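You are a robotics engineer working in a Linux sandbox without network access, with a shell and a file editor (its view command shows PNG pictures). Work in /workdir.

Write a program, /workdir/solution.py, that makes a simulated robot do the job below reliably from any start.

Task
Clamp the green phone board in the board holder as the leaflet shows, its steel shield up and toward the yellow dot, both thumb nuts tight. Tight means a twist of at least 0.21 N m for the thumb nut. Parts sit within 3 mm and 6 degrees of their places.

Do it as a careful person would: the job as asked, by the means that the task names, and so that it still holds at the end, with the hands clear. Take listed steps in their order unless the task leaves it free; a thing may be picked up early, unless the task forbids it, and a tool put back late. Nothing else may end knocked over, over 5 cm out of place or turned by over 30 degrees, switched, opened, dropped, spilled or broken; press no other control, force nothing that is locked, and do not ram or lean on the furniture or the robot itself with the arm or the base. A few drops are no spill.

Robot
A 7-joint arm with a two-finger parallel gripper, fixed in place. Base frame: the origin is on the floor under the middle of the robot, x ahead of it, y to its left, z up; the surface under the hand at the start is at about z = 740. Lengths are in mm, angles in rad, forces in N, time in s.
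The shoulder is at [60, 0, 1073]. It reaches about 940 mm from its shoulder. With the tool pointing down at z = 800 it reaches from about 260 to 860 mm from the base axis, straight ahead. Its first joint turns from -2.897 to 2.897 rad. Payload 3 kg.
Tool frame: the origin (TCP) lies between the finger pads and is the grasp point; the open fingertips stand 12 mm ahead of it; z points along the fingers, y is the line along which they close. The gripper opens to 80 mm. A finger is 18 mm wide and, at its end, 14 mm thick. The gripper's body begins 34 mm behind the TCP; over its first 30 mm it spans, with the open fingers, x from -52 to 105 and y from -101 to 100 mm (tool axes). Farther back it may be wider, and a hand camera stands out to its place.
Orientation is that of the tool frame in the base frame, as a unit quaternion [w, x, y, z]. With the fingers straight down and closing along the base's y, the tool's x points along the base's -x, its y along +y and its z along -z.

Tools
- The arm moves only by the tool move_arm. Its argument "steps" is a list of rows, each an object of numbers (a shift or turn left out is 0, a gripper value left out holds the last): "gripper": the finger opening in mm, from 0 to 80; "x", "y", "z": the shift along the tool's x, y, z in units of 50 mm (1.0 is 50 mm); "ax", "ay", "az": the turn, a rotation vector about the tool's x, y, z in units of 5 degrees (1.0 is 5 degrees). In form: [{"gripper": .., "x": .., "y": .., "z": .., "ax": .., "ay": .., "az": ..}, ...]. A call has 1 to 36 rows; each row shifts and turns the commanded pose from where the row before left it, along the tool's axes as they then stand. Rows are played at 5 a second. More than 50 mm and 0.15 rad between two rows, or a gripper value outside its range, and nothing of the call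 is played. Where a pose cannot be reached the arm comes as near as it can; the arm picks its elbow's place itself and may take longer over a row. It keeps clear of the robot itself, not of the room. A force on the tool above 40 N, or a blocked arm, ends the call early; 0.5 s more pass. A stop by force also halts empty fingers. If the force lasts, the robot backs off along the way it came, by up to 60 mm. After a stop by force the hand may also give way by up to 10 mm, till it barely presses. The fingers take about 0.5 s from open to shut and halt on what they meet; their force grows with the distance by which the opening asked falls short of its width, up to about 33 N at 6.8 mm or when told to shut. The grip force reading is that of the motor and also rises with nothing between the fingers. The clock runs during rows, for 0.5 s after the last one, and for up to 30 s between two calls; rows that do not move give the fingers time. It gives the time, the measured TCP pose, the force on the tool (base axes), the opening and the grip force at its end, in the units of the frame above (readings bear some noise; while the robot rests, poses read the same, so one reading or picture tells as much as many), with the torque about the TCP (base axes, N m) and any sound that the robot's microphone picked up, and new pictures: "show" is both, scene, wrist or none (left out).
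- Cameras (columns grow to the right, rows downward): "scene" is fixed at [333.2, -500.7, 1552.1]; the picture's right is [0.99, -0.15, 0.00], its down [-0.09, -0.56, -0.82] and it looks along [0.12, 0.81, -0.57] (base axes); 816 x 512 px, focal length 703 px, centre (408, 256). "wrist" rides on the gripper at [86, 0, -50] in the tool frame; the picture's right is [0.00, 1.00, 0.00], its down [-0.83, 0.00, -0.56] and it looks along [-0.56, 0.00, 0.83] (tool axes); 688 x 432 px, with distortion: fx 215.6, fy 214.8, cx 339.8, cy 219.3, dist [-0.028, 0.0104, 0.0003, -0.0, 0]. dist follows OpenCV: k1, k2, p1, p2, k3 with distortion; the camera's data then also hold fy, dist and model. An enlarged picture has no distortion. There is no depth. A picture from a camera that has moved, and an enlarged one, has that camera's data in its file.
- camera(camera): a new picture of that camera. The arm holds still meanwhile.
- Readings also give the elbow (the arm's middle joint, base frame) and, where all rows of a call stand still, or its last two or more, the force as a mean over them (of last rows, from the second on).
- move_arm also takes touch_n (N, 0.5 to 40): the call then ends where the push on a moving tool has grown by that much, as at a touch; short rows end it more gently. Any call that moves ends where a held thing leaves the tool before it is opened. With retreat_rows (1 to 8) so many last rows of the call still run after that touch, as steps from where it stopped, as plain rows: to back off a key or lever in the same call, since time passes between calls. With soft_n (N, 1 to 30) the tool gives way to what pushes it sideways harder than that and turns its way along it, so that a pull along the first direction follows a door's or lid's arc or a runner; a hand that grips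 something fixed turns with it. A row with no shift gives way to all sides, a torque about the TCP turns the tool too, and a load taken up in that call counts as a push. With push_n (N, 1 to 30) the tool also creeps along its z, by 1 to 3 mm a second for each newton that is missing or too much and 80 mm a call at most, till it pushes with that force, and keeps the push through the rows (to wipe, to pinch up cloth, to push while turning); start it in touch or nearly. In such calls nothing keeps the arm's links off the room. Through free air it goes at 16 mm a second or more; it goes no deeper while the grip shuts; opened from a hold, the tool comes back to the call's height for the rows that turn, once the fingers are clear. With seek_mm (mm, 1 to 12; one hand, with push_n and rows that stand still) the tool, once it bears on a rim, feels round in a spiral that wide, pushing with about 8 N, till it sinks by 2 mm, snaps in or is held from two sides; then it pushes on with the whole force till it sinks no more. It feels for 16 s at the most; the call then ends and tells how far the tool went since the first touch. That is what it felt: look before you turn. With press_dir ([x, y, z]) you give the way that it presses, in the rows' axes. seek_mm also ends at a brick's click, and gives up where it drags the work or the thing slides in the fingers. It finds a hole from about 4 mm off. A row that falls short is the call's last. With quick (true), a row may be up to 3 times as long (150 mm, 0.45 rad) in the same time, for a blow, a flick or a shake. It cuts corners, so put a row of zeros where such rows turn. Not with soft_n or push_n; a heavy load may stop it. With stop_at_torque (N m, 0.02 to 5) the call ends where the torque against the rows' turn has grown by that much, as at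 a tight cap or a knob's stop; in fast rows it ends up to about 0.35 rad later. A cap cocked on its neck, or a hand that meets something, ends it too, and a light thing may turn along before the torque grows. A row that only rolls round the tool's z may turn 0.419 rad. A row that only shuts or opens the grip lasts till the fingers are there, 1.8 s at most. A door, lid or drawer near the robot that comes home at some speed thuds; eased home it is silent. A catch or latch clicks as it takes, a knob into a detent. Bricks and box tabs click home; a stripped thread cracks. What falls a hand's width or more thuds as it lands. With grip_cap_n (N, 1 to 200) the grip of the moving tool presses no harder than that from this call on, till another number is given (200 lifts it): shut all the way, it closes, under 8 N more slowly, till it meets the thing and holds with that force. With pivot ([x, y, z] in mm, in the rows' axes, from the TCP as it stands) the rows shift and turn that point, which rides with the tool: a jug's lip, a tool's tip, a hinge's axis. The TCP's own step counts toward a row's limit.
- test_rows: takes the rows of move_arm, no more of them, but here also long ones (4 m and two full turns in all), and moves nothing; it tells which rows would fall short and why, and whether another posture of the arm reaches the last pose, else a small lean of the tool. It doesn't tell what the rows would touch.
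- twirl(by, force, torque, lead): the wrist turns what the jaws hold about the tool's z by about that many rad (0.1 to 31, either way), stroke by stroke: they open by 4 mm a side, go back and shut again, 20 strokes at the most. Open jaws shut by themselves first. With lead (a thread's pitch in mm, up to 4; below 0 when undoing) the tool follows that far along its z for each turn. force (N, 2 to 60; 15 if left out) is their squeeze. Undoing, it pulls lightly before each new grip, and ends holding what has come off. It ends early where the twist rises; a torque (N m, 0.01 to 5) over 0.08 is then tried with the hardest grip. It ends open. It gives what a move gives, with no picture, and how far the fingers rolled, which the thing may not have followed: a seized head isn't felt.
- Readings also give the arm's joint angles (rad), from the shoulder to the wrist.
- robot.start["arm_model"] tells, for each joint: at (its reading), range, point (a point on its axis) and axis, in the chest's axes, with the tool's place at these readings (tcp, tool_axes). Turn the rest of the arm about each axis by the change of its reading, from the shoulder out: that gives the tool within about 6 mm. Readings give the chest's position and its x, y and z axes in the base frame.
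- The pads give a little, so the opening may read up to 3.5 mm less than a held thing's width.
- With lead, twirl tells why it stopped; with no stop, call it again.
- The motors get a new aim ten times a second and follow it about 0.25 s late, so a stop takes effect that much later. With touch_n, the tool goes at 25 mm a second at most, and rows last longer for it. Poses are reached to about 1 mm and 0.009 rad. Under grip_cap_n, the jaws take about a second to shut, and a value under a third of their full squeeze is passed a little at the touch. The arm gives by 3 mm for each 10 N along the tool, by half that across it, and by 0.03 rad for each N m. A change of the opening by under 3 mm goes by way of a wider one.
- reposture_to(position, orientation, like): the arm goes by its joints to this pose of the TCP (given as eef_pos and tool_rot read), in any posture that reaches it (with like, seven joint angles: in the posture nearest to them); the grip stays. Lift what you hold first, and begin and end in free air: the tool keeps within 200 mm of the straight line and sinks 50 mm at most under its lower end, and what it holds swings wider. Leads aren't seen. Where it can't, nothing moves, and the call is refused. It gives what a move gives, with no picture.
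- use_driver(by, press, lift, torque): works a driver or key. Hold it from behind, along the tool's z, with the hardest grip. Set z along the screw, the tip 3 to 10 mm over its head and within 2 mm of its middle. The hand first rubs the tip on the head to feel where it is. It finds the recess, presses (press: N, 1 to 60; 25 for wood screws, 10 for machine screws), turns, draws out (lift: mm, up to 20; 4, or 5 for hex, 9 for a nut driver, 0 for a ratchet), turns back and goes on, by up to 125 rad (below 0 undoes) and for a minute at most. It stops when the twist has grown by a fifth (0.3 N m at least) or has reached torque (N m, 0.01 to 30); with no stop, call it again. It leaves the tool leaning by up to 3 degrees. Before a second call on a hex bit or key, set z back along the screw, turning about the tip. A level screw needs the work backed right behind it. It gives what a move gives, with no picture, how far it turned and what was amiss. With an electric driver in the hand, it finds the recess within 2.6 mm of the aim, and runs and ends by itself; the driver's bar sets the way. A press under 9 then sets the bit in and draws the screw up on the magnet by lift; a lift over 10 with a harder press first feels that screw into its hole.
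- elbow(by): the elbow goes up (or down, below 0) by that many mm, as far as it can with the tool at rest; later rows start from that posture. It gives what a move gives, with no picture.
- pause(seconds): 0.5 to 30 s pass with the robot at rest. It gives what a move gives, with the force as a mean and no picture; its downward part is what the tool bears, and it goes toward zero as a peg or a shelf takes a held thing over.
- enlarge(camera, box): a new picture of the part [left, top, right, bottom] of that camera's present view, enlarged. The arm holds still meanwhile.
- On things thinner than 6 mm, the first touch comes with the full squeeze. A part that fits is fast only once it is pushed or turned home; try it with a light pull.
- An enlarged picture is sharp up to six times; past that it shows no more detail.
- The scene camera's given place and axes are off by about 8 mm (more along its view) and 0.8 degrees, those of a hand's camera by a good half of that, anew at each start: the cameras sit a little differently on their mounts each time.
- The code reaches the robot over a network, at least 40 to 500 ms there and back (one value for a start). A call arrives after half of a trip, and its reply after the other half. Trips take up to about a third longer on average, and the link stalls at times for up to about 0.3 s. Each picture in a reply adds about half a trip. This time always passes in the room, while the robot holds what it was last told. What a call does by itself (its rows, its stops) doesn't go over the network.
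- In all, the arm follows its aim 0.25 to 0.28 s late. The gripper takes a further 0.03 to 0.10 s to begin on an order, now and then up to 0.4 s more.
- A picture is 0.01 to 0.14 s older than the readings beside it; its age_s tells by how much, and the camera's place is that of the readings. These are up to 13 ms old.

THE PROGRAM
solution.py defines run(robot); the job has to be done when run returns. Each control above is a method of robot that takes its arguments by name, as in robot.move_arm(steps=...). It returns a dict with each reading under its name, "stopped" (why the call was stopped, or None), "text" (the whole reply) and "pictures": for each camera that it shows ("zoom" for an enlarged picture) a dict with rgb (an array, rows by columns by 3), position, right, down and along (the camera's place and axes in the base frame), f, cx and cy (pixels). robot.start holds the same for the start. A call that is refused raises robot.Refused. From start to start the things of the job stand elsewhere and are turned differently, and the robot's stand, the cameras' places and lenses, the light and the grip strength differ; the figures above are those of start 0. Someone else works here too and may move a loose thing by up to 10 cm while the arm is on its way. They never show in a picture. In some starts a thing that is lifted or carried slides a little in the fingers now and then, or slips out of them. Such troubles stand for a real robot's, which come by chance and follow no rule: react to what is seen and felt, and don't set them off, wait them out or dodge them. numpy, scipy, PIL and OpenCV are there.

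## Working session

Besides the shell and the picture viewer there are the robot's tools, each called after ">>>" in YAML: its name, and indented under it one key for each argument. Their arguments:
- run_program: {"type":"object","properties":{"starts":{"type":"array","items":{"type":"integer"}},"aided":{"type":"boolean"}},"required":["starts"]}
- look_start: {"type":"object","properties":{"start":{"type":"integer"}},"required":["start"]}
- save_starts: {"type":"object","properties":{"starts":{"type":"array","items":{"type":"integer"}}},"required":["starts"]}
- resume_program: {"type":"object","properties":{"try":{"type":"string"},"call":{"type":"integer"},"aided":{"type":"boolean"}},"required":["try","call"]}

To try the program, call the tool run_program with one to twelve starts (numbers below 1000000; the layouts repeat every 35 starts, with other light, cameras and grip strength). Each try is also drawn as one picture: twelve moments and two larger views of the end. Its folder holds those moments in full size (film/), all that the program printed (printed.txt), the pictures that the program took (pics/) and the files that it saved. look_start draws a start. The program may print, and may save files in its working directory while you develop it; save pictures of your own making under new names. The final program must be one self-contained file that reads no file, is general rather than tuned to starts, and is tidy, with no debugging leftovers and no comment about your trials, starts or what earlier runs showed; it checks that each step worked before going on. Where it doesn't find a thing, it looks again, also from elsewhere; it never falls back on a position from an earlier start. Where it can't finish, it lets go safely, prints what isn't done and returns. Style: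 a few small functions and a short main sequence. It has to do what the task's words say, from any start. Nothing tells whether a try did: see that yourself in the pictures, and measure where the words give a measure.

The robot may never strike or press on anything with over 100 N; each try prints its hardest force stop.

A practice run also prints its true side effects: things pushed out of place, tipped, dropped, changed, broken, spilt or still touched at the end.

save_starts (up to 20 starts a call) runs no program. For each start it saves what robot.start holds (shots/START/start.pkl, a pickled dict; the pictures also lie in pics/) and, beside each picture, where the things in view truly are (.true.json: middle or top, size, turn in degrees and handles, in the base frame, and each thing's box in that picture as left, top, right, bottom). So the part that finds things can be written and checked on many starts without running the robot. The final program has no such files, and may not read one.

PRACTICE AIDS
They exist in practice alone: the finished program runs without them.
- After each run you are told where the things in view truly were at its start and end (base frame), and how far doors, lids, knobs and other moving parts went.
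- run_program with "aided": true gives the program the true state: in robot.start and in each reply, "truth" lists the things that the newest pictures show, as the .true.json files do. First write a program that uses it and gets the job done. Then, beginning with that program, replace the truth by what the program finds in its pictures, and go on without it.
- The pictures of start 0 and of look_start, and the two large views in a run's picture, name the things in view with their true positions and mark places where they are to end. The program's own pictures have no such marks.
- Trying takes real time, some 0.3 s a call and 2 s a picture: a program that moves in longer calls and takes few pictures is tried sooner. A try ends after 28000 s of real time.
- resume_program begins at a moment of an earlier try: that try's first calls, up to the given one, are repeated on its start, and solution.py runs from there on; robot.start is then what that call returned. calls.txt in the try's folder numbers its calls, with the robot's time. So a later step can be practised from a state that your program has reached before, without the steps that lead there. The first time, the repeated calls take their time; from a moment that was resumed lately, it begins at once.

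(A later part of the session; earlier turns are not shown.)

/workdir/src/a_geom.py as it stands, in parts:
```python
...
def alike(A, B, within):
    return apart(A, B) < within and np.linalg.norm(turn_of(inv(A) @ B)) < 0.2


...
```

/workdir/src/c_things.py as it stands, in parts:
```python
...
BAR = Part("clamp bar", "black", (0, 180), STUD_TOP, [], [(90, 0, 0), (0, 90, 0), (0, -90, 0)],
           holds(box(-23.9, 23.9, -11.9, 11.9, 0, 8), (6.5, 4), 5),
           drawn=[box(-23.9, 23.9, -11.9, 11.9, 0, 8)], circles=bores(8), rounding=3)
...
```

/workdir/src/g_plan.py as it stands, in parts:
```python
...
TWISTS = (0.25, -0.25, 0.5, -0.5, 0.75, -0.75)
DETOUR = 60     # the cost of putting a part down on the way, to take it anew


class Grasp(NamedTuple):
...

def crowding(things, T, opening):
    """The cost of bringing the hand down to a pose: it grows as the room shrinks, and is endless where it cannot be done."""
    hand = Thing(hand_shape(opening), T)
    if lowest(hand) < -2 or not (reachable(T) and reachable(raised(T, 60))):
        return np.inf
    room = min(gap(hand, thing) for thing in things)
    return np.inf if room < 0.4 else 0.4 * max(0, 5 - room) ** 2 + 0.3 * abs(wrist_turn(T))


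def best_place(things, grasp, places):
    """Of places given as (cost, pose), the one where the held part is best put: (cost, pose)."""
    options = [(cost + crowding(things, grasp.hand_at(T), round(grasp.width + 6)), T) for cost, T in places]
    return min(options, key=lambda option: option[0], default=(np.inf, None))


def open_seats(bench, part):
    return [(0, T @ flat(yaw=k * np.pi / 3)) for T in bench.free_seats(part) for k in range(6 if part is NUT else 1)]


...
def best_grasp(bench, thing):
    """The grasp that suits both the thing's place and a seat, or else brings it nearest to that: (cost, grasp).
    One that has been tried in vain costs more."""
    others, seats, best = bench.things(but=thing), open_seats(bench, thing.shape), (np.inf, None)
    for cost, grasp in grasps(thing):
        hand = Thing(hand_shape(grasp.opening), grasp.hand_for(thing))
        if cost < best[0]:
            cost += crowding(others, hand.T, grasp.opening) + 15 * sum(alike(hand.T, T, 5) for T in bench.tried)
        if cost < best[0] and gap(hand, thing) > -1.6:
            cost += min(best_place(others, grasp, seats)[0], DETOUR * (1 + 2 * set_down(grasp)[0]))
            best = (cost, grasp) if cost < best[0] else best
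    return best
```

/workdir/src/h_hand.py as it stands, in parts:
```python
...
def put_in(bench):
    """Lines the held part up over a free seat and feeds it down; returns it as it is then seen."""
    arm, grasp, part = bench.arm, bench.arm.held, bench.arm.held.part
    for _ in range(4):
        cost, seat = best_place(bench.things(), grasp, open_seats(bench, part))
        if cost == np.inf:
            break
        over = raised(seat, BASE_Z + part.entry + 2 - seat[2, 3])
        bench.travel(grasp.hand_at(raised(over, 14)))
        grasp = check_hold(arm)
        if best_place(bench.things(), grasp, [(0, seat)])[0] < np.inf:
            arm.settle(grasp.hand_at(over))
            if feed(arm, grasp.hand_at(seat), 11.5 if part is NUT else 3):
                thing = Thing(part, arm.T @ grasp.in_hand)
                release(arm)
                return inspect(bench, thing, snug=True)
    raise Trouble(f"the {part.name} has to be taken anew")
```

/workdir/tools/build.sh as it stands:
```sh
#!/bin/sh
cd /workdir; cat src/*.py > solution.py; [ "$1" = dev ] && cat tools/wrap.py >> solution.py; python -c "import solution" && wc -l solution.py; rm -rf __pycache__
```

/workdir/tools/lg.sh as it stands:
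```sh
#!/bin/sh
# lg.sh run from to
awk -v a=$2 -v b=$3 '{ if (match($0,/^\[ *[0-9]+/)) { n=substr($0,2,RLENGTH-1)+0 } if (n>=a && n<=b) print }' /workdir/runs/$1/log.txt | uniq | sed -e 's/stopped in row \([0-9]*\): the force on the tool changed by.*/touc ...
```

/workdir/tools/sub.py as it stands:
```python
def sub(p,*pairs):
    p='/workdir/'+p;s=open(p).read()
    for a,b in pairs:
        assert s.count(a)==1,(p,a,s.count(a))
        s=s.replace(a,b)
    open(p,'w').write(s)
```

```bash
cd /workdir; grep -h "SEATED\|base" runs/019_start40/log.txt | cut -c1-220; echo; for r in runs/019_*; do echo $r $(grep -c "taken anew" $r/log.txt) $(grep -c "Starting over" $r/log.txt) $(tail -1 $r/log.txt); done; echo; tools/lg.sh 019_start40 440 474 170; echo;  tools/lg.sh 019_start40 0 110 170 | grep -n -B6 -A3 "not seen"
```

```text
[ 17   31.3] base [487.78 558.8  752.   -45.08   0.     0.  ] mount [-4.2   4.96 -4.76  0.47 -0.29  0.15] leaflet [  0.   190.   -12.     3.44   0.   -24.06]
[ 62  103.7] SEATED jaw block True [69.48  0.53  0.8  -0.06 -0.31 -0.11] q=0.92/0.87
[ 91  148.3] SEATED jaw block True [-70.37   0.38   0.46 179.88  -0.14  -0.21] q=0.81/0.76
[119  192.2] SEATED phone board True [-0.45  0.35 12.3  -0.21 -0.13  0.44] q=0.83/0.78
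[219  362.5] SEATED clamp bar True [ -70.86   -0.51   15.15 -179.52    0.32   -0.46] q=0.86/0.81

runs/019_start35 1 1 [325 767.1] cpu 39
runs/019_start36 0 0 [313 734.4] cpu 35
runs/019_start37 6 7 [437 953.9] cpu 64
runs/019_start38 0 4 [391 933.2] cpu 78
runs/019_start39 1 1 [409 833.6] cpu 46
runs/019_start40 14 16 [474 816.7] cpu 109
runs/019_start41 0 0 [383 777.5] cpu 35
runs/019_start42 1 1 [389 868.0] cpu 42
runs/019_start43 0 0 [382 785.9] cpu 38
runs/019_start44 1 2 [348 819.9] cpu 55
runs/019_start53 1 1 [328 745.1] cpu 51
runs/019_start54 1 2 [396 835.8] cpu 48

[442 751.9] survey clamp bar [('p bar', 119, -115, -12, 0), ('b nut', -234, -77, -12, 52)] stand [ -0.06 -150.12 -12 179.96]
[442 751.9] grasp clamp bar 7.9 (([ -0 , 0 , 13.5, -0 , 0 , 180 ]), 36)
[444 764.9] inspect [ 118.22 -115.12 -12 0.04 0 -0 ] moved [-0.35 -0.09 0 -0.08 0 -0 ] q=0.90/0.98
[444 764.9] grasp clamp bar 7.9 (([ 0 , 0 , 13.5, -0 , 0 , 180 ]), 36)
[446 768.2] settle off [ 0.15 0.32 -0.38] [ 0.11 -0.04 0.01]
[447 770.1] feel 4 off [-0.45 -1.08 -0.38] F [-0.1, -0.1, -0.8] [0.01, -0.02, -0.01] None
[450 774.8] feel 14 off [ 0.2 -0.5 0.3] F [-0.3, 0.2, 0.1] [-0.01, -0.02, -0.01] None
[451 774.8] hold [ -0.55 0.04 13.08 -0.03 -0.18 -179.97] change [ 0.17 0.2 0.14 0.04 -0.1 -0.41] q=0.91/0.98 w 23.5
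Starting over: the clamp bar has to be taken anew
[451 774.8] ASIDE [-179.97 0.18 -0.03]
[452 780.3] LET GO q=0.91/0.98 [ 118.74 -114.63 13.58 0.04 -0.11 -0.29] 23.2 28.3 [-118.7 -185.2 21.66 0.05 0.04 -179.89]
[453 782.3] feel 2.5 off [0.8 1.1 4.91] F [-0.2, 0.0, 0.4] [0.05, 0.05, 0.0] touch 6
[461 791.8] survey clamp bar [('p bar', -119, -184, -12, 0), ('b nut', -234, -77, -12, 53)] stand [ -0.06 -150.12 -12 179.96]
[461 791.8] grasp clamp bar 7.7 (([ -0 , 0 , 13.5, 0 , 0 , 180 ]), 36)
[463 799.1] inspect [-118.61 -184.25 -12 0.04 0 -0 ] moved [-0.02 -0.21 0 -0.07 0 -0 ] q=0.88/0.97
[463 799.1] grasp clamp bar 7.7 (([ -0 , 0 , 13.5, -0 , 0 , 180 ]), 36)
[468 806.2] settle off [-0.51 -0.03 0.75] [ 0.02 -0.26 0.37]
[469 808.1] feel 4 off [-0.51 -0.23 0.25] F [0.1, 0.5, -0.4] [-0.01, 0.03, 0.01] None
[471 811.5] feel 14 off [0.6 0.6 0.1] F [0.0, 0.1, 0.9] [-0.04, 0.02, 0.02] None
[472 811.5] hold [ -0.23 0.06 13.32 -0.2 0.45 179.83] change [ 0.15 -0.53 0.52 0.06 -0.18 -0.07] q=0.91/0.98 w 23.7
[473 811.5] STOPPED move_arm stopped in row 15: the held thing left the tool; the commanded pose is now the measured one
Starting over: the arm did not get to its pose (stopped in row 15: the held thing left the tool; the commanded pose is now the measured one)
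Not done: a clamp bar is not in its place
[473 815.4] LET GO q=0.91/0.98 [-118.54 -183.98 13.43 -0.03 -0.15 -0.02] 0.0 22.1 [ 13.75 -55.39 63.45 -0.21 0.23 179.66]
[474 816.7] cpu 109

1-[ 17 31.3] base [487.78 558.8 752 -45.08 0 0 ] mount [-4.2 4.96 -4.76 0.47 -0.29 0.15] leaflet [ 0 190 -12 3.44 0 -24.06]
2-[ 29 37.0] survey jaw block [('block', -90, 105, -12, 177), ('block', 195, -31, -12, -69), ('board', 72, -128, -5, -10, 7, -1), ('p bar', -142, -121, -12, 110), ('p bar',
3-[ 29 37.0] grasp jaw block 10.8 (([ -0 , 0 , 15.34, -90 , -13.18, 180 ]), 62)
4-[ 29 37.0] grasp jaw block 4.4 (([ -0 , -0 , 13.6, 0 , 0 , 180 ]), 70)
5:Starting over: the jaw block is not seen where it should be
6-[ 42 66.7] survey jaw block [('block', -89, 105, -12, 177), ('block', 242, -56, -12, -67), ('board', 72, -128, -5, -10, 7, -1), ('p bar', -142, -121, -12, 110), ('p bar',
7-[ 42 66.7] grasp jaw block 10.9 (([ 0 , 0 , 15.34, -90 , -13.18, 180 ]), 62)
8-[ 42 66.7] grasp jaw block 4.4 (([ -0 , 0 , 13.6, 0 , 0 , 180 ]), 70)
```

```bash
cd /workdir; tools/lg.sh 019_start38 80 220 170 | grep -v " grasp\|settle"; echo; tools/lg.sh 019_start37 100 330 150 | grep  "Starting\|SEATED\|hold\|survey"
```

```text
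[ 80 128.8] hold [ 0.02 0.11 15.73 -89.68 17.01 -179.67] change [ 0.02 0.03 0 -0.04 -0.01 0.01] q=0.94/0.98 w 50.1
[ 85 135.9] feel 5 off [-0.38 0.02 37.42] F [-0.2, 0.5, -1.0] [-0.03, -0.03, -0.02] touch 2
[ 86 137.2] feel 8 off [-0.55 -0.15 36.32] F [-0.3, -0.5, -1.2] [-0.04, 0.01, 0.02] touch 3
[ 87 140.3] feel 11 off [-0.4 -0.38 1.62] F [-3.1, -2.4, 1.5] [-0.07, 0.01, 0.11] touch 10
[ 90 143.7] inspect [ -69.82 -0.48 -0.16 -179.96 -0.11 -0.24] moved [-0.23 -0.15 -0.28 -0 -0.17 -0.31] q=0.89/0.84
[ 90 143.7] SEATED jaw block True [ -69.82 -0.48 -0.16 -179.96 -0.11 -0.24] q=0.89/0.84
[ 99 154.5] survey phone board [('board', -30, -149, 0, 7), ('p bar', 151, -146, -12, -160), ('p bar', 143, -36, -12, 144), ('b nut', -230, -173, -12, 44, -3, 3), ('b nut
[101 166.2] inspect [ -30.07 -149.09 0.07 7.17 -0.17 0.23] moved [-0.24 0.43 -0.07 -0.01 -0.13 -0.49] q=0.82/0.77
[107 175.9] feel 4 off [0.05 0.12 4.84] F [-0.1, 0.1, 0.1] [-0.05, 0.0, 0.01] touch 6
Starting over: the fingers met something beside the phone board
[116 183.8] survey phone board [('board', -30, -149, 0, 7), ('p bar', 151, -146, -12, -160), ('p bar', 143, -36, -12, 145), ('b nut', -231, -173, -12, 72), ('b nut', 43, 
[118 194.9] inspect [ -29.38 -149.31 0.37 7.16 0.13 0.26] moved [ 0.56 -0.13 0.38 -0.02 0.12 -0.32] q=0.81/0.76
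[124 204.4] feel 4 off [-0.23 -0.58 -0.15] F [-0.8, 0.5, 0.9] [-0.01, 0.03, -0.04] None
Starting over: the phone board did not come along
[125 205.8] LET GO q=0.81/0.76 [ -29.38 -149.31 0.37 7.16 0.13 0.26] 60.4 35.2 [ -29.26 -149.62 4.62 -172.45 0.07 179.85]
[126 206.7] feel 2.5 off [0 0 4.5] F [-1.3, -0.6, 0.3] [1.15, -0.9, 0.09] touch 1
[137 217.7] survey phone board [('board', -30, -149, -1, 7), ('p bar', 151, -146, -12, -160), ('p bar', 145, -39, -2, 143, 7, -3), ('b nut', -230, -173, -12, 43), ('b nut
[139 230.4] inspect [ -29.92 -149.28 -0.04 7.16 -0.16 0.29] moved [ 0.12 -0.43 0.61 -0.04 -0.18 0.05] q=0.83/0.78
[144 238.5] feel 4 off [ 0.09 0.66 -0.21] F [0.8, -1.0, 1.1] [0.0, 0.01, -0.02] None
[146 241.2] feel 14 off [ 0.4 -0.4 -22.5] F [1.9, -0.4, 0.0] [-0.05, 0.08, -0.01] touch 3
Starting over: the phone board did not come along
[146 241.2] LET GO q=0.83/0.78 [ -29.92 -149.28 -0.04 7.16 -0.16 0.29] 48.8 34.8 [ -23.47 -143.31 7.87 7.07 -0.21 -179.56]
[147 242.4] feel 2.5 off [-0.1 0.1 7.34] F [0.6, 0.6, 0.5] [0.01, 0.02, 0.0] touch 2
[158 252.2] survey phone board [('board', -30, -144, -1, 7), ('p bar', 151, -146, -12, -160), ('p bar', 149, -45, 24, 143, 13, -4), ('b nut', -229, -173, -12, 44), ('b nu
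[160 271.6] inspect [ -30.1 -143.94 -0.21 6.89 -0.15 0.26] moved [-0.15 -0.13 0.37 -0.07 -0.12 0.03] q=0.83/0.78
[164 278.4] feel 4 off [-0.99 0.14 -0.55] F [0.0, 0.8, -0.2] [0.01, 0.02, 0.0] None
[167 283.8] feel 14 off [-0.3 0.2 -0.7] F [0.1, 0.2, 0.4] [0.05, -0.02, -0.06] None
[168 283.8] hold [ 7.4 -0.09 5.25 -0.2 -0.38 -179.96] change [-0.23 0.78 -0.06 0.24 0.39 -0 ] q=0.82/0.77 w 48.7
[170 288.2] hold [ 7.38 -0.09 5.23 -0.2 -0.38 -179.9 ] change [ 0.02 -0.01 0.02 -0 -0 -0.06] q=0.84/0.79 w 48.7
[175 295.6] feel 5 off [-0.13 -0.71 6.02] F [-0.3, -0.1, -0.1] [-0.01, 0.01, 0.0] touch 3
[176 296.8] feel 8 off [0.32 0.51 1.12] F [0.4, -0.8, 1.9] [0.03, 0.03, -0.01] None
[179 299.9] inspect [-0.41 0.28 11.7 0.28 -0.19 0.31] moved [-0.24 -0.26 -0.03 0.15 -0.3 0.17] q=0.82/0.77
[179 299.9] SEATED phone board True [-0.41 0.28 11.7 0.28 -0.19 0.31] q=0.82/0.77
[187 307.8] survey clamp bar [('p bar', 151, -146, -12, -160), ('p bar', 143, -36, -12, 144), ('b nut', -230, -173, -12, 72), ('b nut', 43, 100, -12, 58)] stand [ 0.05 -1
[189 317.4] inspect [142.76 -35.45 -12 144.48 -0 0 ] moved [ 0.74 -0.22 0 -0.01 -0 0 ] q=0.83/0.96
[195 326.9] feel 4 off [-0.25 -0.52 0.29] F [-0.5, -0.8, 0.2] [-0.02, 0.0, 0.0] None
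[197 330.4] feel 14 off [0.2 0.8 0.9] F [-0.1, -0.1, -0.7] [0.02, -0.03, 0.01] None
[198 330.4] hold [ -0.7 0.18 13.89 -179.99 -0.02 -179.58] change [ 0.19 0.18 -0.1 0.02 0.17 0.11] q=0.85/0.93 w 23.6
[200 335.3] hold [ -0.53 0.14 13.74 179.97 0.14 -179.63] change [-0.21 0.03 0.14 0.04 0.16 -0.05] q=0.87/0.97 w 23.6
[202 339.6] feel 5 off [-0.21 0.53 1.63] F [-1.0, -0.3, 0.5] [-0.02, -0.01, 0.01] touch 7
[205 342.5] inspect [-69.82 -0.47 14.51 179.72 0.57 0.15] moved [-0.7 0.69 0.68 -0.39 0.56 0.1 ] q=0.87/0.82
[205 342.5] SEATED clamp bar True [-69.82 -0.47 14.51 179.72 0.57 0.15] q=0.87/0.82
[212 350.6] survey clamp bar [('p bar', 151, -146, -12, -160), ('b nut', -230, -173, -13, 72), ('b nut', 43, 100, -12, 57)] stand [ 0.05 -149.84 -12 179.9 ]
Starting over: the clamp bar is not seen where it should be

[105 156.0] SEATED phone board True [-0.5 0.04 12.27 0.14 0.05 0.09] q=0.86/0.81
[113 163.2] survey clamp bar [('p bar', 180, -191, -12, -2), ('p bar', 101, -156, -12, 115), ('b nut', 164, -24, -12, 53), ('b nut', -4, -61, -12, 59)
Starting over: the clamp bar is not seen where it should be
[123 180.5] survey clamp bar [('p bar', 162, -124, -12, 136), ('p bar', 180, -191, -12, -2), ('b nut', 164, -24, -12, 51), ('b nut', -5, -61, -12, 59)
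[132 196.9] hold [ 0.55 0.2 12.87 -179.86 -0.15 179.99] change [-0.12 -0.48 0.3 0.1 -0.07 0.07] q=0.98/0.96 w 23.8
[134 202.7] hold [ 0.57 0.19 12.88 -179.85 -0.14 179.96] change [-0.02 0 -0.01 -0.01 0.01 -0.03] q=0.95/0.98 w 23.8
[140 210.0] SEATED clamp bar True [69.69 0.1 13.89 -0.19 -0.16 -0.05] q=0.97/0.92
[147 217.4] survey clamp bar [('p bar', 180, -191, -12, -2), ('b nut', 163, -24, -12, 54), ('b nut', -5, -60, -12, 59)] stand [ -0.07 -149.82 -12 -179
[158 236.9] hold [ 0.32 0.2 12.86 -179.97 -0.21 -179.99] change [-0.28 0.05 0.37 -0.43 -0.17 0.12] q=0.97/0.99 w 23.7
[160 243.8] hold [ 0.47 0.19 12.72 -179.97 0 179.91] change [-0.2 -0.02 0.14 -0 0.21 -0.1 ] q=0.90/0.99 w 23.7
Starting over: the clamp bar has to be taken anew
[171 260.2] survey clamp bar [('p bar', -117, -184, -12, -180), ('b nut', 163, -24, -12, 52), ('b nut', -5, -61, -12, 59)] stand [ -0.07 -149.82 -12 -
[183 280.8] hold [ 0.06 -0.08 13.4 179.77 -0.23 178.6 ] change [-0.45 0.32 0.8 0.19 0.17 -1.06] q=0.90/0.99 w 23.7
Starting over: the clamp bar has to be taken anew
[194 295.4] survey clamp bar [('p bar', -138, -100, -12, 179), ('b nut', -5, -61, -12, 59), ('b nut', 163, -24, -12, 52)] stand [ -0.07 -149.82 -12 -1
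[206 315.1] hold [ 0.03 0.18 12.23 179.73 0.24 179.84] change [-0.24 0.41 0.76 0.18 0.12 0.14] q=0.88/0.99 w 23.5
Starting over: the clamp bar has to be taken anew
[217 329.9] survey clamp bar [('p bar', -119, -184, -12, 180), ('b nut', -5, -61, -12, 58), ('b nut', 163, -24, -12, 56)] stand [ -0.07 -149.82 -12 -1
[226 346.9] hold [ 0.23 0.17 12.6 -179.84 -0.08 179.66] change [-0.12 -0.21 0.32 -0.11 0.05 -0.02] q=0.90/0.99 w 23.7
Starting over: the clamp bar has to be taken anew
[237 363.2] survey clamp bar [('p bar', -135, -99, -12, 180), ('b nut', 164, -24, -12, 55), ('b nut', -4, -60, -12, 58)] stand [ -0.07 -149.82 -12 -17
[249 384.8] hold [ -0.19 0.23 12.59 179.84 0.24 -179.85] change [-0.41 -0.72 0.39 0.07 0.09 0.09] q=0.91/0.99 w 23.5
Starting over: the clamp bar has to be taken anew
[260 400.9] survey clamp bar [('p bar', -119, -184, -12, -180), ('b nut', 164, -23, -12, 55), ('b nut', -4, -60, -12, 57)] stand [ -0.07 -149.82 -12 -
[272 422.1] hold [ -0.2 0.26 11.87 179.83 0.17 -179.63] change [0.02 0.93 0.71 0.08 0.14 0.01] q=0.90/0.99 w 23.6
Starting over: the clamp bar has to be taken anew
[283 437.0] survey clamp bar [('p bar', 101, -134, -12, -180), ('b nut', -5, -60, -12, 58), ('b nut', 163, -24, -12, 55)] stand [ -0.07 -149.82 -12 -1
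[294 455.3] hold [ 0.86 0.18 13.21 179.39 0.01 179.77] change [-0.37 -0.3 0.67 0.3 0.17 -0.17] q=0.89/0.99 w 23.6
[296 459.6] hold [ 0.86 0.19 13.22 179.41 0.05 179.77] change [-0.01 -0.02 -0.01 -0.02 0.03 -0 ] q=0.90/0.99 w 23.6
[304 469.4] SEATED clamp bar True [-69.84 0.62 13.51 179.82 -0.38 0.16] q=0.95/0.90
[310 476.7] survey thumb nut [('b nut', 164, -24, -12, 56), ('b nut', -5, -61, -12, 59)] stand [ -0.07 -149.82 -12 -179.98]
[321 496.1] hold [ -0.49 -0.31 13.32 -120.89 0.63 -179.66] change [-0.28 0.22 0.29 0.74 0.87 -0.36] q=0.83/0.97 w 26.1
[323 500.1] hold [ -0.28 0.07 12.99 -120.82 1.07 -178.91] change [-0.4 -0.38 0.33 -0.05 0.88 0.01] q=0.81/0.97 w 26.1
```

```bash
cd /workdir; cat tools/sub.py; cp -r src /tmp/src_v3; cat > /tmp/ed.py <<'EOF'
exec(open('/workdir/tools/sub.py').read())
sub('src/g_plan.py',
('''def crowding(things, T, opening):
    """The cost of bringing the hand down to a pose: it grows as the room shrinks, and is endless where it cannot be done."""
''','''def crowding(things, T, opening, least=0.4):
    """The cost of bringing the hand down to a pose: it grows as the room shrinks, and is endless below the least room."""
'''),
('''    return np.inf if room < 0.4 else''','''    return np.inf if room < least else'''),
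('''def best_place(things, grasp, places):
''','''def best_place(things, grasp, places, least=0.4):
'''),
('''round(grasp.width + 6)), T) for''','''round(grasp.width + 6), least), T) for'''),
('''            cost += crowding(others, hand.T, grasp.opening) + 15 * sum(alike(hand.T, T, 5) for T in bench.tried)
''','''            cost += max(crowding(others, hand.T, opening) for opening in (grasp.opening, round(grasp.width)))
            cost += 15 * sum(alike(hand.T, T, 5) for T in bench.tried)
'''),
('''DETOUR = 60     # the cost of putting a part down on the way, to take it anew
''','''DETOUR = 60     # the cost of putting a part down on the way, to take it anew
SQUEEZE = -1.5  # the least room at a seat once a part is held; it is fed in by feel
'''))
sub('src/h_hand.py',
('''open_seats(bench, part))
        if cost == np.inf''','''open_seats(bench, part), SQUEEZE)
        if cost == np.inf'''),
('''[(0, seat)])[0] < np.inf''','''[(0, seat)], SQUEEZE)[0] < np.inf'''))
sub('src/c_things.py',('(6.5, 4), 5)','(6, 4), 5)'))
EOF
python /tmp/ed.py; cat tools/plan_stats.py; grep -c . tools/e5.py
```

```text
def sub(p,*pairs):
    p='/workdir/'+p;s=open(p).read()
    for a,b in pairs:
        assert s.count(a)==1,(p,a,s.count(a))
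        s=s.replace(a,b)
    open(p,'w').write(s)
exec(open('/workdir/tools/dbg.py').read())
from multiprocessing import Pool
kinds={'jaw block':BLOCK,'clamp bar':BAR,'thumb nut':NUT}
def layouts():
    out=[]
    for s in range(20):
        st=pickle.load(open(f'/workdir/shots/{s}/start.pkl','rb'))
        m=TopMap(View(st['pictures']['scene']),SHOULDER,950,750,4)
        B=facing_robot(m.rectangles(m.masks['grey'],m.masks['table'],(222,80),1,36)[0][1]);B[2,3]=752
        th={}
        for f in glob.glob(f'/workdir/shots/{s}/pics/*.true.json'):
            for t in json.load(open(f))['things']: th[(t['name'],tuple(t['centre']))]=t
        out.append((B,[(t['name'],t['centre'],t['yaw']) for t in th.values() if t['name'] in kinds]))
    return out
if not os.path.exists('/workdir/tools/layouts.pkl'): pickle.dump(layouts(),open('/workdir/tools/layouts.pkl','wb'))
L=pickle.load(open('/workdir/tools/layouts.pkl','rb'))
def bench_for(B,part,leaf=(180,0)):
    b=Bench.__new__(Bench);b.base=B;b.loose=[];b.tried=[];b.stand=Thing(STAND,B@flat(0,-150,-12));b.leaflet=Thing(LEAFLET,B@flat(0,leaf[0],-12,leaf[1])@pose(turn=(-.42,0,0)))
    ends=[B,B@flat(yaw=np.pi)]
    b.seats={BLOCK:[e@flat(70) for e in ends],BOARD:[B@flat(z=12.1)],BAR:[e@flat(70,0,13.7) for e in ends],NUT:[e@flat(72,0,21.7) for e in ends]}
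    b.seated=[]
    for p in b.seats:
        if p is part:break
        b.seated+=[Thing(p,T) for T in b.seats[p]]
    return b
def one(k):
    rng=np.random.default_rng(k);B=L[k%20][0];part=[BLOCK,BAR,BAR,NUT][k//20%4]
    b=bench_for(B,part,(rng.uniform(170,192),rng.uniform(-.1,.22)))
    while True:
        T=B@flat(rng.uniform(-230,300),rng.uniform(-50,126),-12,rng.uniform(0,6.28))
        if min(gap(Thing(part,T),t) for t in b.things())>0.5 and np.hypot(*(T[:2,3]-SHOULDER[:2]))<885:break
    th=Thing(part,T);b.loose=[th];t0=time.time();c,g=best_grasp(b,th)
    return part.name,c,np.hypot(*(T[:2,3]-SHOULDER[:2])),p6(inv(B)@T)[[0,1,3]],time.time()-t0,g and p6(inv(g.in_hand))
if __name__=='__main__':
    with Pool(os.cpu_count()) as P:R=P.map(one,range(int(sys.argv[1])))
    for n in kinds:
        r=[x for x in R if x[0]==n];print(n,len(r),'inf',sum(x[1]==np.inf for x in r),'detour',sum(60<x[1]<np.inf for x in r),'tmax',max(x[4] for x in r))
    for x in sorted(R,key=lambda x:x[2]):
        if x[1]==np.inf:print(x[0],round(x[2]),x[3])
31
```

```bash
cd /workdir; for r in 019_start35 019_start39 019_start42 019_start44 019_start53 019_start54; do echo == $r; grep -B4 -A3 "taken anew" runs/$r/log.txt | grep -v grasp | sed 's/  */ /g' | cut -c1-170; done
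```

```text
== 019_start35
[126 177.0] settle off [-0.3 0.21 -0.48] [-0.31 0.34 0. ]
[127 178.8] feel 4 off [ 0.8 -0.19 1.02] F [-0.1, 0.3, 0.1] [-0.01, -0.03, -0.01] None
[130 183.2] feel 14 off [-0.2 0.9 -0.4] F [-0.3, 0.4, -0.4] [0.02, -0.02, 0.05] None
[131 183.2] hold [ -1.01 -0.07 13.89 179.81 -0.3 179.94] change [ 0.54 -0.54 -0.06 0.19 -0.31 -0.22] q=0.95/0.98 w 23.3
Starting over: the clamp bar has to be taken anew
[131 183.2] ASIDE [ 0.19 -0.3 -0.06]
[132 189.1] LET GO q=0.95/0.98 [-186.62 -135.99 12.49 39.83 -0.22 -0.19] 23.3 42.4 [ 110.06 -176.09 22.28 179.83 -0.04 -179.89]
[133 191.0] feel 2.5 off [-0.3 0.5 1.32] F [-0.4, 0.2, 2.2] [0.0, 0.02, 0.0] None
== 019_start39
[125 181.0] settle off [ 0.03 -0.09 -0.43] [ 0.16 -0.03 0.54]
[126 182.8] feel 4 off [ 1.33 -0.59 -0.13] F [-0.2, -0.3, -0.1] [-0.01, 0.0, 0.02] None
[129 187.3] feel 14 off [-1.2 -0.1 0.1] F [-0.1, -0.2, -0.9] [0.02, 0.0, 0.01] None
[130 187.3] hold [ -0.44 -0.26 13.26 -179.85 -0.04 179.85] change [-0.32 -0.28 0.31 -0.18 -0.04 -0.15] q=0.96/0.93 w 23.8
Starting over: the clamp bar has to be taken anew
[130 187.3] ASIDE [-0.15 -0.04 -0.15]
[131 193.4] LET GO q=0.96/0.93 [-219.31 -214.25 13.24 116.02 -0.11 -0.09] 23.8 26.3 [ 120.13 -183.57 21.89 -179.55 -0.02 -179.74]
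[132 195.7] feel 2.5 off [-0.7 0.6 1.07] F [-0.3, 0.5, 1.3] [0.05, 0.04, 0.02] stopped in row 6: the force on the tool changed by as much as was asked; the commanded pose
== 019_start42
[ 94 148.0] settle off [ 0.43 -0.19 0.18] [-0.09 0.02 0.27]
[ 95 150.3] feel 4 off [-0.97 0.31 1.68] F [0.6, 0.8, 1.2] [0.04, -0.01, -0.02] stopped in row 6: the force on the tool changed by as much as was asked; the commanded pos
[ 98 155.1] feel 14 off [-0.6 -0.4 -1.3] F [0.5, -0.6, -0.2] [-0.02, 0.01, -0.01] None
[ 99 155.1] hold [-23.4 -14.73 13.96 -90.38 -0.34 179.77] change [-1.25 1.81 0.39 0.22 -0.39 0.45] q=0.86/0.81 w 31.1
Starting over: the phone board has to be taken anew
[ 99 155.1] ASIDE [-89.62 -0.23 0.33]
[100 158.8] LET GO q=0.86/0.81 [ 51.79 -108.36 20.67 11.83 2.7 -14.19] 31.1 21.6 [ -23.56 -164.54 33.09 -90.16 -0.65 179.48]
[101 161.1] feel 2.5 off [ 0.2 0.1 13.82] F [-0.1, -0.1, 1.5] [-0.04, -0.04, -0.01] stopped in row 7: the force on the tool changed by as much as was asked; the commanded
== 019_start44
[153 238.4] feel 4 off [0.31 2.22 0.49] F [0.7, 0.7, -0.2] [0.01, 0.03, -0.01] None
[156 243.1] feel 14 off [ 1. -0.1 -0.6] F [-0.5, -0.2, -0.8] [0.01, 0.02, 0.02] None
[157 243.1] hold [ 1.24 -0.03 15.06 178.93 -26.55 -179.69] change [-0.79 0.17 0.38 1.16 -0.26 0.21] q=0.93/0.93 w 23.4
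[160 257.5] hold [ 1.14 0.07 15.1 178.67 -26.11 -179.14] change [-0.01 0.03 -0.04 0.01 0.42 0.51] q=0.92/0.94 w 23.4
Starting over: the clamp bar has to be taken anew
[160 257.5] ASIDE [ 0.95 -0.35 0.77]
[161 261.6] LET GO q=0.92/0.94 [68.89 -1.43 52.2 -0.12 0.66 0.47] 23.4 40.9 [ 152.51 -117.03 22.39 178.82 -25.54 -179.79]
[162 263.2] feel 2.5 off [1.3 0.6 1.39] F [0.1, -0.4, 0.4] [0.01, 0.03, -0.02] None
== 019_start53
[ 94 129.7] settle off [ 0.33 -0.54 0.37] [ 0.39 0.3 -0.21]
[ 95 131.8] feel 4 off [-0.07 0.36 1.97] F [1.1, 0.2, 1.0] [0.01, 0.02, -0.02] stopped in row 6: the force on the tool changed by as much as was asked; the commanded pose
[ 98 136.2] feel 14 off [-0.7 -0.2 -1.9] F [-1.1, -0.6, -0.2] [0.02, -0.01, 0.01] None
[ 99 136.2] hold [-23.96 -12.45 13.99 -90.17 -0.17 179.83] change [-0.54 -0.04 0.09 0.37 -0.09 0.31] q=0.75/0.70 w 30.7
Starting over: the phone board has to be taken anew
[ 99 136.2] ASIDE [-89.83 -0.17 0.17]
[100 139.5] LET GO q=0.75/0.70 [ 37.64 -186.65 20.61 -2.45 -0.3 22.61] 30.7 39.1 [ -23.96 -162.31 34.21 -90.08 0.13 179.68]
[101 141.5] feel 2.5 off [-0.3 0.6 13.93] F [-0.3, -0.4, -0.5] [-0.02, -0.01, -0.01] stopped in row 7: the force on the tool changed by as much as was asked; the commande
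== 019_start54
[147 217.3] settle off [0.37 0.29 0.46] [-0.18 0.42 -0.05]
[148 219.1] feel 4 off [-0.63 0.79 0.76] F [0.4, 0.7, 0.3] [-0.02, 0.0, 0.01] None
[151 223.6] feel 14 off [-0.5 -0.2 -0.6] F [0.5, 0.3, -0.6] [-0.04, -0.04, 0.01] None
[152 223.6] hold [ -0.62 -0.76 13.05 179.96 0.16 179.14] change [ 0.03 1.27 -0.09 -0.12 0.02 -0.55] q=0.93/0.99 w 23.9
Starting over: the clamp bar has to be taken anew
[152 223.6] ASIDE [ 0.03 0.16 -0.86]
[153 228.7] LET GO q=0.93/0.99 [-134.04 -187.55 12.32 -88.43 0.11 -0.54] 23.9 25.9 [-136.09 -98.58 21.08 0.13 0.04 -179.89]
[154 230.9] feel 2.5 off [-0.5 0.3 0.92] F [-0.2, 1.1, -0.1] [0.01, -0.01, -0.03] stopped in row 6: the force on the tool changed by as much as was asked; the commanded p
```

```bash
cd /workdir; export OMP_NUM_THREADS=1 OPENBLAS_NUM_THREADS=1; time python tools/plan_stats.py 400; tools/build.sh dev
```

```text
jaw block 100 inf 0 detour 0 tmax 0.5051450729370117
clamp bar 200 inf 4 detour 0 tmax 1.1906425952911377
thumb nut 100 inf 0 detour 0 tmax 0.5508987903594971
clamp bar 843 [-153.28   57.45  165.35]
clamp bar 871 [-103.89   94.81  -45.86]
clamp bar 880 [ 289.82   77.53 -164.18]
clamp bar 884 [-54.5  114.22  37.72]
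1141 solution.py
real	1m9.976s
user	2m12.391s
sys	0m0.099s
```

>>> run_program:
  starts: [38,40,45,46,47,48,49,50,51,52,70,71]

```text
start 38: the program ran to its end; ended at 801 s after 311 calls; force stops 0; side effects: none; picture: runs/020_start38/film.png
truly, at the start (base frame, mm): jaw block middle [568.0, 522.0, 749.0], turned 3.0 degrees; clamp bar middle [597.0, 172.0, 744.0], turned 155.0 degrees; jaw block middle [787.0, 154.0, 749.0], turned -13.0 degrees; clamp bar middle [670.0, 255.0, 744.0], turned 100.0 degrees; green phone board middle [468.0, 297.0, 755.0], turned -38.0 degrees; thumb nut middle [695.0, 422.0, 747.0], turned -125.0 degrees; thumb nut middle [309.0, 422.0, 747.0], turned 105.0 degrees
truly, at the end (base frame, mm): jaw block middle [545.0, 431.0, 761.0], turned 135.0 degrees; clamp bar middle [644.0, 332.0, 770.0], turned -45.0 degrees; jaw block middle [644.0, 332.0, 761.0], turned -45.0 degrees; clamp bar middle [545.0, 431.0, 770.0], turned 135.0 degrees; green phone board middle [595.0, 382.0, 767.0], turned -45.0 degrees; thumb nut middle [543.0, 433.0, 780.0], turned -97.0 degrees; thumb nut middle [645.0, 331.0, 780.0], turned 81.0 degrees; board holder leaflet middle [791.0, 552.0, 873.0], turned -39.0 degrees
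[233  530.9] TWIST 0.328 ff 34.8
[305  789.3] TWIST 0.34 ff 35.5
[311  800.5] cpu 51

start 40: the program ran to its end; ended at 861 s after 402 calls; force stops 0; side effects: none; picture: runs/020_start40/film.png
truly, at the start (base frame, mm): jaw block middle [499.0, 696.0, 749.0], turned 132.0 degrees; clamp bar middle [302.0, 574.0, 744.0], turned 65.0 degrees; jaw block middle [604.0, 399.0, 749.0], turned -114.0 degrees; clamp bar middle [500.0, 318.0, 744.0], turned 15.0 degrees; green phone board middle [449.0, 417.0, 750.0], turned -55.0 degrees; thumb nut middle [383.0, 668.0, 747.0], turned -58.0 degrees; thumb nut middle [268.0, 669.0, 747.0], turned -159.0 degrees
truly, at the end (base frame, mm): jaw block middle [438.0, 608.0, 761.0], turned 135.0 degrees; clamp bar middle [439.0, 608.0, 770.0], turned 135.0 degrees; jaw block middle [538.0, 509.0, 761.0], turned -45.0 degrees; clamp bar middle [537.0, 509.0, 770.0], turned -45.0 degrees; green phone board middle [488.0, 559.0, 767.0], turned -45.0 degrees; thumb nut middle [539.0, 508.0, 780.0], turned 84.0 degrees; thumb nut middle [437.0, 610.0, 780.0], turned 168.0 degrees; board holder leaflet middle [710.0, 741.0, 873.0], turned -42.0 degrees
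[ 71  106.7]   STOPPED move_arm stopped in row 13: the held thing left the tool; the commanded pose is now the measured one
[293  570.1] TWIST 0.298 ff 28.1
[396  848.4] TWIST 0.292 ff 27.6
[402  860.7] cpu 40

start 45: the program ran to its end; ended at 869 s after 374 calls; force stops 0; side effects: none; picture: runs/020_start45/film.png
truly, at the start (base frame, mm): jaw block middle [672.0, 439.0, 749.0], turned 36.0 degrees; clamp bar middle [794.0, 425.0, 744.0], turned -15.0 degrees; jaw block middle [848.0, 106.0, 749.0], turned -115.0 degrees; clamp bar middle [731.0, 153.0, 744.0], turned 22.0 degrees; green phone board middle [598.0, 302.0, 755.0], turned -78.0 degrees; thumb nut middle [829.0, 280.0, 747.0], turned 175.0 degrees; thumb nut middle [637.0, 122.0, 747.0], turned 45.0 degrees
truly, at the end (base frame, mm): jaw block middle [740.0, 370.0, 761.0], turned 90.0 degrees; clamp bar middle [740.0, 230.0, 770.0], turned -89.0 degrees; jaw block middle [740.0, 230.0, 761.0], turned -90.0 degrees; clamp bar middle [740.0, 370.0, 770.0], turned 91.0 degrees; green phone board middle [740.0, 300.0, 767.0], turned -90.0 degrees; thumb nut middle [740.0, 372.0, 780.0], turned 44.0 degrees; thumb nut middle [740.0, 228.0, 780.0], turned 30.0 degrees; board holder leaflet middle [1021.0, 334.0, 873.0], turned -91.0 degrees
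Starting over: the hand cannot get at the clamp bar
Starting over: the hand cannot get at the clamp bar
Starting over: the hand cannot get at the clamp bar
Starting over: the hand cannot get at the clamp bar
[303  619.4] TWIST 0.402 ff 34.8
[368  857.6] TWIST 0.365 ff 35.4
[374  869.0] cpu 80

start 46: the program ran to its end; ended at 748 s after 304 calls; force stops 0; side effects: none; picture: runs/020_start46/film.png
truly, at the start (base frame, mm): jaw block middle [431.0, 618.0, 749.0], turned 159.0 degrees; clamp bar middle [571.0, 563.0, 744.0], turned -28.0 degrees; jaw block middle [754.0, 335.0, 749.0], turned -27.0 degrees; clamp bar middle [415.0, 454.0, 744.0], turned 177.0 degrees; green phone board middle [370.0, 390.0, 751.0], turned -42.0 degrees; thumb nut middle [343.0, 528.0, 747.0], turned -96.0 degrees; thumb nut middle [275.0, 495.0, 747.0], turned -102.0 degrees
truly, at the end (base frame, mm): jaw block middle [474.0, 502.0, 761.0], turned 135.0 degrees; clamp bar middle [573.0, 402.0, 770.0], turned -45.0 degrees; jaw block middle [573.0, 403.0, 761.0], turned -45.0 degrees; clamp bar middle [474.0, 502.0, 770.0], turned 135.0 degrees; green phone board middle [524.0, 452.0, 767.0], turned -45.0 degrees; thumb nut middle [472.0, 503.0, 780.0], turned -123.0 degrees; thumb nut middle [574.0, 402.0, 780.0], turned -126.0 degrees; board holder leaflet middle [730.0, 645.0, 873.0], turned -39.0 degrees
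[175  251.6]   STOPPED move_arm stopped in row 11: the held thing left the tool; the commanded pose is now the measured one
[240  502.0] TWIST 0.332 ff 37.8
[298  737.2] TWIST 0.332 ff 42.1
[304  747.7] cpu 46

start 47: the program ran to its end; ended at 792 s after 348 calls; force stops 0; side effects: none; picture: runs/020_start47/film.png
truly, at the start (base frame, mm): jaw block middle [427.0, 690.0, 749.0], turned 63.0 degrees; clamp bar middle [200.0, 675.0, 744.0], turned 148.0 degrees; jaw block middle [561.0, 534.0, 749.0], turned -36.0 degrees; clamp bar middle [447.0, 286.0, 744.0], turned 155.0 degrees; green phone board middle [274.0, 474.0, 755.0], turned -33.0 degrees; thumb nut middle [203.0, 548.0, 747.0], turned -59.0 degrees; thumb nut middle [325.0, 555.0, 747.0], turned -94.0 degrees
truly, at the end (base frame, mm): jaw block middle [332.0, 643.0, 761.0], turned 134.0 degrees; clamp bar middle [332.0, 643.0, 770.0], turned 133.0 degrees; jaw block middle [431.0, 544.0, 761.0], turned -45.0 degrees; clamp bar middle [431.0, 545.0, 770.0], turned -45.0 degrees; green phone board middle [381.0, 593.0, 767.0], turned -45.0 degrees; thumb nut middle [433.0, 543.0, 780.0], turned -107.0 degrees; thumb nut middle [331.0, 645.0, 780.0], turned -60.0 degrees; board holder leaflet middle [581.0, 760.0, 873.0], turned -43.0 degrees
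Starting over: the jaw block is not seen where it should be
[272  537.9] TWIST 0.448 ff 33.0
[342  780.4] TWIST 0.315 ff 33.0
[348  791.9] cpu 50

start 48: the program ran to its end; ended at 942 s after 380 calls; force stops 0; side effects: none; picture: runs/020_start48/film.png
truly, at the start (base frame, mm): jaw block middle [470.0, 744.0, 749.0], turned -62.0 degrees; clamp bar middle [399.0, 546.0, 744.0], turned -22.0 degrees; jaw block middle [671.0, 323.0, 749.0], turned -60.0 degrees; clamp bar middle [431.0, 363.0, 744.0], turned 125.0 degrees; green phone board middle [515.0, 430.0, 751.0], turned -44.0 degrees; thumb nut middle [312.0, 563.0, 747.0], turned 126.0 degrees; thumb nut middle [678.0, 464.0, 747.0], turned -53.0 degrees
truly, at the end (base frame, mm): jaw block middle [510.0, 608.0, 761.0], turned 136.0 degrees; clamp bar middle [608.0, 509.0, 770.0], turned -45.0 degrees; jaw block middle [609.0, 509.0, 761.0], turned -45.0 degrees; clamp bar middle [509.0, 608.0, 770.0], turned 135.0 degrees; green phone board middle [560.0, 559.0, 767.0], turned -45.0 degrees; thumb nut middle [508.0, 610.0, 780.0], turned 140.0 degrees; thumb nut middle [610.0, 508.0, 780.0], turned 83.0 degrees; board holder leaflet middle [773.0, 735.0, 873.0], turned -36.0 degrees
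Starting over: the clamp bar has shifted in the fingers
[181  307.7]   STOPPED move_arm stopped in row 1: the held thing left the tool; the commanded pose is now the measured one
[285  625.2] TWIST 0.342 ff 44.0
[306  660.6]   STOPPED move_arm stopped in row 8: the held thing left the tool; the commanded pose is now the measured one
[374  929.0] TWIST 0.322 ff 43.7
[380  941.6] cpu 44

start 49: the program ran to its end; ended at 791 s after 344 calls; force stops 0; side effects: none; picture: runs/020_start49/film.png
truly, at the start (base frame, mm): jaw block middle [504.0, 529.0, 749.0], turned 16.0 degrees; clamp bar middle [646.0, 253.0, 744.0], turned -30.0 degrees; jaw block middle [747.0, 302.0, 749.0], turned 50.0 degrees; clamp bar middle [593.0, 182.0, 744.0], turned -25.0 degrees; green phone board middle [530.0, 328.0, 755.0], turned -40.0 degrees; thumb nut middle [405.0, 373.0, 747.0], turned -139.0 degrees; thumb nut middle [575.0, 375.0, 747.0], turned 3.0 degrees
truly, at the end (base frame, mm): jaw block middle [679.0, 367.0, 761.0], turned -45.0 degrees; clamp bar middle [679.0, 368.0, 770.0], turned -45.0 degrees; jaw block middle [580.0, 467.0, 761.0], turned 135.0 degrees; clamp bar middle [580.0, 467.0, 770.0], turned 135.0 degrees; green phone board middle [629.0, 416.0, 767.0], turned -45.0 degrees; thumb nut middle [680.0, 366.0, 780.0], turned -149.0 degrees; thumb nut middle [579.0, 468.0, 780.0], turned -96.0 degrees; board holder leaflet middle [848.0, 586.0, 873.0], turned -39.0 degrees
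[ 95  139.4]   STOPPED move_arm stopped in row 9: the held thing left the tool; the commanded pose is now the measured one
[268  538.2] TWIST 0.358 ff 32.3
[338  781.3] TWIST 0.338 ff 32.0
[344  791.3] cpu 45

start 50: the program ran to its end; ended at 941 s after 353 calls; force stops 0; side effects: none; picture: runs/020_start50/film.png
truly, at the start (base frame, mm): jaw block middle [-4.0, 693.0, 749.0], turned -128.0 degrees; clamp bar middle [2.0, 500.0, 744.0], turned -44.0 degrees; jaw block middle [420.0, 472.0, 749.0], turned 162.0 degrees; clamp bar middle [346.0, 603.0, 744.0], turned 92.0 degrees; green phone board middle [144.0, 530.0, 752.0], turned -19.0 degrees; thumb nut middle [39.0, 438.0, 747.0], turned 57.0 degrees; thumb nut middle [216.0, 753.0, 747.0], turned -2.0 degrees
truly, at the end (base frame, mm): jaw block middle [129.0, 640.0, 761.0], turned -180.0 degrees; clamp bar middle [270.0, 641.0, 770.0], turned -1.0 degrees; jaw block middle [270.0, 640.0, 761.0], turned 0.0 degrees; clamp bar middle [129.0, 640.0, 770.0], turned 180.0 degrees; green phone board middle [201.0, 640.0, 767.0], turned 0.0 degrees; thumb nut middle [272.0, 640.0, 780.0], turned 78.0 degrees; thumb nut middle [128.0, 640.0, 780.0], turned 79.0 degrees; board holder leaflet middle [204.0, 914.0, 873.0], turned -6.0 degrees
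Starting over: the jaw block is not seen where it should be
[248  623.4] TWIST 0.32 ff 25.0
[347  926.7] TWIST 0.233 ff 24.7
[353  940.9] cpu 49

start 51: the program ran to its end; ended at 931 s after 396 calls; force stops 0; side effects: none; picture: runs/020_start51/film.png
truly, at the start (base frame, mm): jaw block middle [431.0, 679.0, 749.0], turned 178.0 degrees; clamp bar middle [639.0, 628.0, 744.0], turned 157.0 degrees; jaw block middle [687.0, 436.0, 749.0], turned -5.0 degrees; clamp bar middle [756.0, 353.0, 744.0], turned 14.0 degrees; green phone board middle [437.0, 426.0, 755.0], turned -20.0 degrees; thumb nut middle [514.0, 525.0, 747.0], turned 14.0 degrees; thumb nut middle [657.0, 366.0, 747.0], turned 147.0 degrees
truly, at the end (base frame, mm): jaw block middle [509.0, 608.0, 761.0], turned 135.0 degrees; clamp bar middle [608.0, 509.0, 770.0], turned -44.0 degrees; jaw block middle [608.0, 509.0, 761.0], turned -45.0 degrees; clamp bar middle [509.0, 608.0, 770.0], turned 135.0 degrees; green phone board middle [559.0, 558.0, 767.0], turned -45.0 degrees; thumb nut middle [610.0, 508.0, 780.0], turned 82.0 degrees; thumb nut middle [508.0, 610.0, 780.0], turned -8.0 degrees; board holder leaflet middle [788.0, 715.0, 873.0], turned -51.0 degrees
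[273  602.3] TWIST 0.293 ff 29.7
[390  918.0] TWIST 0.298 ff 29.5
[396  931.1] cpu 35

start 52: the program ran to its end; ended at 881 s after 366 calls; force stops 0; side effects: none; picture: runs/020_start52/film.png
truly, at the start (base frame, mm): jaw block middle [352.0, 589.0, 749.0], turned 144.0 degrees; clamp bar middle [597.0, 466.0, 744.0], turned -129.0 degrees; jaw block middle [629.0, 344.0, 749.0], turned 167.0 degrees; clamp bar middle [444.0, 511.0, 744.0], turned -134.0 degrees; green phone board middle [385.0, 420.0, 754.0], turned -44.0 degrees; thumb nut middle [232.0, 582.0, 747.0], turned 142.0 degrees; thumb nut middle [649.0, 589.0, 747.0], turned 68.0 degrees
truly, at the end (base frame, mm): jaw block middle [538.0, 509.0, 761.0], turned -45.0 degrees; clamp bar middle [537.0, 509.0, 770.0], turned -46.0 degrees; jaw block middle [438.0, 608.0, 761.0], turned 136.0 degrees; clamp bar middle [438.0, 608.0, 770.0], turned 135.0 degrees; green phone board middle [489.0, 558.0, 767.0], turned -45.0 degrees; thumb nut middle [437.0, 610.0, 780.0], turned 126.0 degrees; thumb nut middle [539.0, 508.0, 780.0], turned -59.0 degrees; board holder leaflet middle [668.0, 772.0, 873.0], turned -43.0 degrees
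[265  576.7] TWIST 0.25 ff 23.3
[360  866.7] TWIST 0.24 ff 22.7
[366  880.4] cpu 36

start 70: the program ran to its end; ended at 814 s after 326 calls; force stops 0; side effects: none; picture: runs/020_start70/film.png
truly, at the start (base frame, mm): jaw block middle [255.0, 528.0, 749.0], turned -10.0 degrees; clamp bar middle [359.0, 294.0, 744.0], turned 85.0 degrees; jaw block middle [586.0, 541.0, 749.0], turned 48.0 degrees; clamp bar middle [689.0, 526.0, 744.0], turned -6.0 degrees; green phone board middle [505.0, 425.0, 755.0], turned 51.0 degrees; thumb nut middle [479.0, 518.0, 747.0], turned 121.0 degrees; thumb nut middle [403.0, 641.0, 747.0], turned -17.0 degrees; board holder leaflet middle [209.0, 716.0, 873.0], turned 43.0 degrees
truly, at the end (base frame, mm): jaw block middle [347.0, 474.0, 761.0], turned -135.0 degrees; clamp bar middle [445.0, 573.0, 770.0], turned 45.0 degrees; jaw block middle [446.0, 573.0, 761.0], turned 45.0 degrees; clamp bar middle [346.0, 474.0, 770.0], turned -135.0 degrees; green phone board middle [397.0, 524.0, 767.0], turned 45.0 degrees; thumb nut middle [345.0, 472.0, 780.0], turned 170.0 degrees; thumb nut middle [447.0, 574.0, 780.0], turned -6.0 degrees; board holder leaflet middle [209.0, 716.0, 873.0], turned 43.0 degrees
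[ 40   64.8]   STOPPED move_arm stopped in row 8: the held thing left the tool; the commanded pose is now the measured one
[ 92  140.8]   STOPPED move_arm stopped in row 24: the held thing left the tool; the commanded pose is now the measured one
[264  561.6] TWIST 0.35 ff 38.4
[320  801.7] TWIST 0.322 ff 37.9
[326  814.3] cpu 41

start 71: the program ran to its end; ended at 806 s after 350 calls; force stops 0; side effects: none; picture: runs/020_start71/film.png
truly, at the start (base frame, mm): jaw block middle [379.0, 591.0, 749.0], turned -69.0 degrees; clamp bar middle [436.0, 657.0, 744.0], turned 14.0 degrees; jaw block middle [697.0, 348.0, 749.0], turned -118.0 degrees; clamp bar middle [544.0, 339.0, 744.0], turned 140.0 degrees; green phone board middle [362.0, 473.0, 750.0], turned -49.0 degrees; thumb nut middle [622.0, 442.0, 747.0], turned 43.0 degrees; thumb nut middle [434.0, 511.0, 747.0], turned -19.0 degrees
truly, at the end (base frame, mm): jaw block middle [573.0, 474.0, 761.0], turned -45.0 degrees; clamp bar middle [573.0, 474.0, 770.0], turned -46.0 degrees; jaw block middle [474.0, 572.0, 761.0], turned 135.0 degrees; clamp bar middle [473.0, 573.0, 770.0], turned 135.0 degrees; green phone board middle [524.0, 523.0, 767.0], turned -45.0 degrees; thumb nut middle [574.0, 472.0, 780.0], turned 28.0 degrees; thumb nut middle [472.0, 574.0, 780.0], turned 51.0 degrees; board holder leaflet middle [697.0, 727.0, 873.0], turned -32.0 degrees
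Starting over: the clamp bar did not come along
[262  533.9] TWIST 0.388 ff 40.7
[344  794.0] TWIST 0.315 ff 34.6
[350  805.5] cpu 39
```

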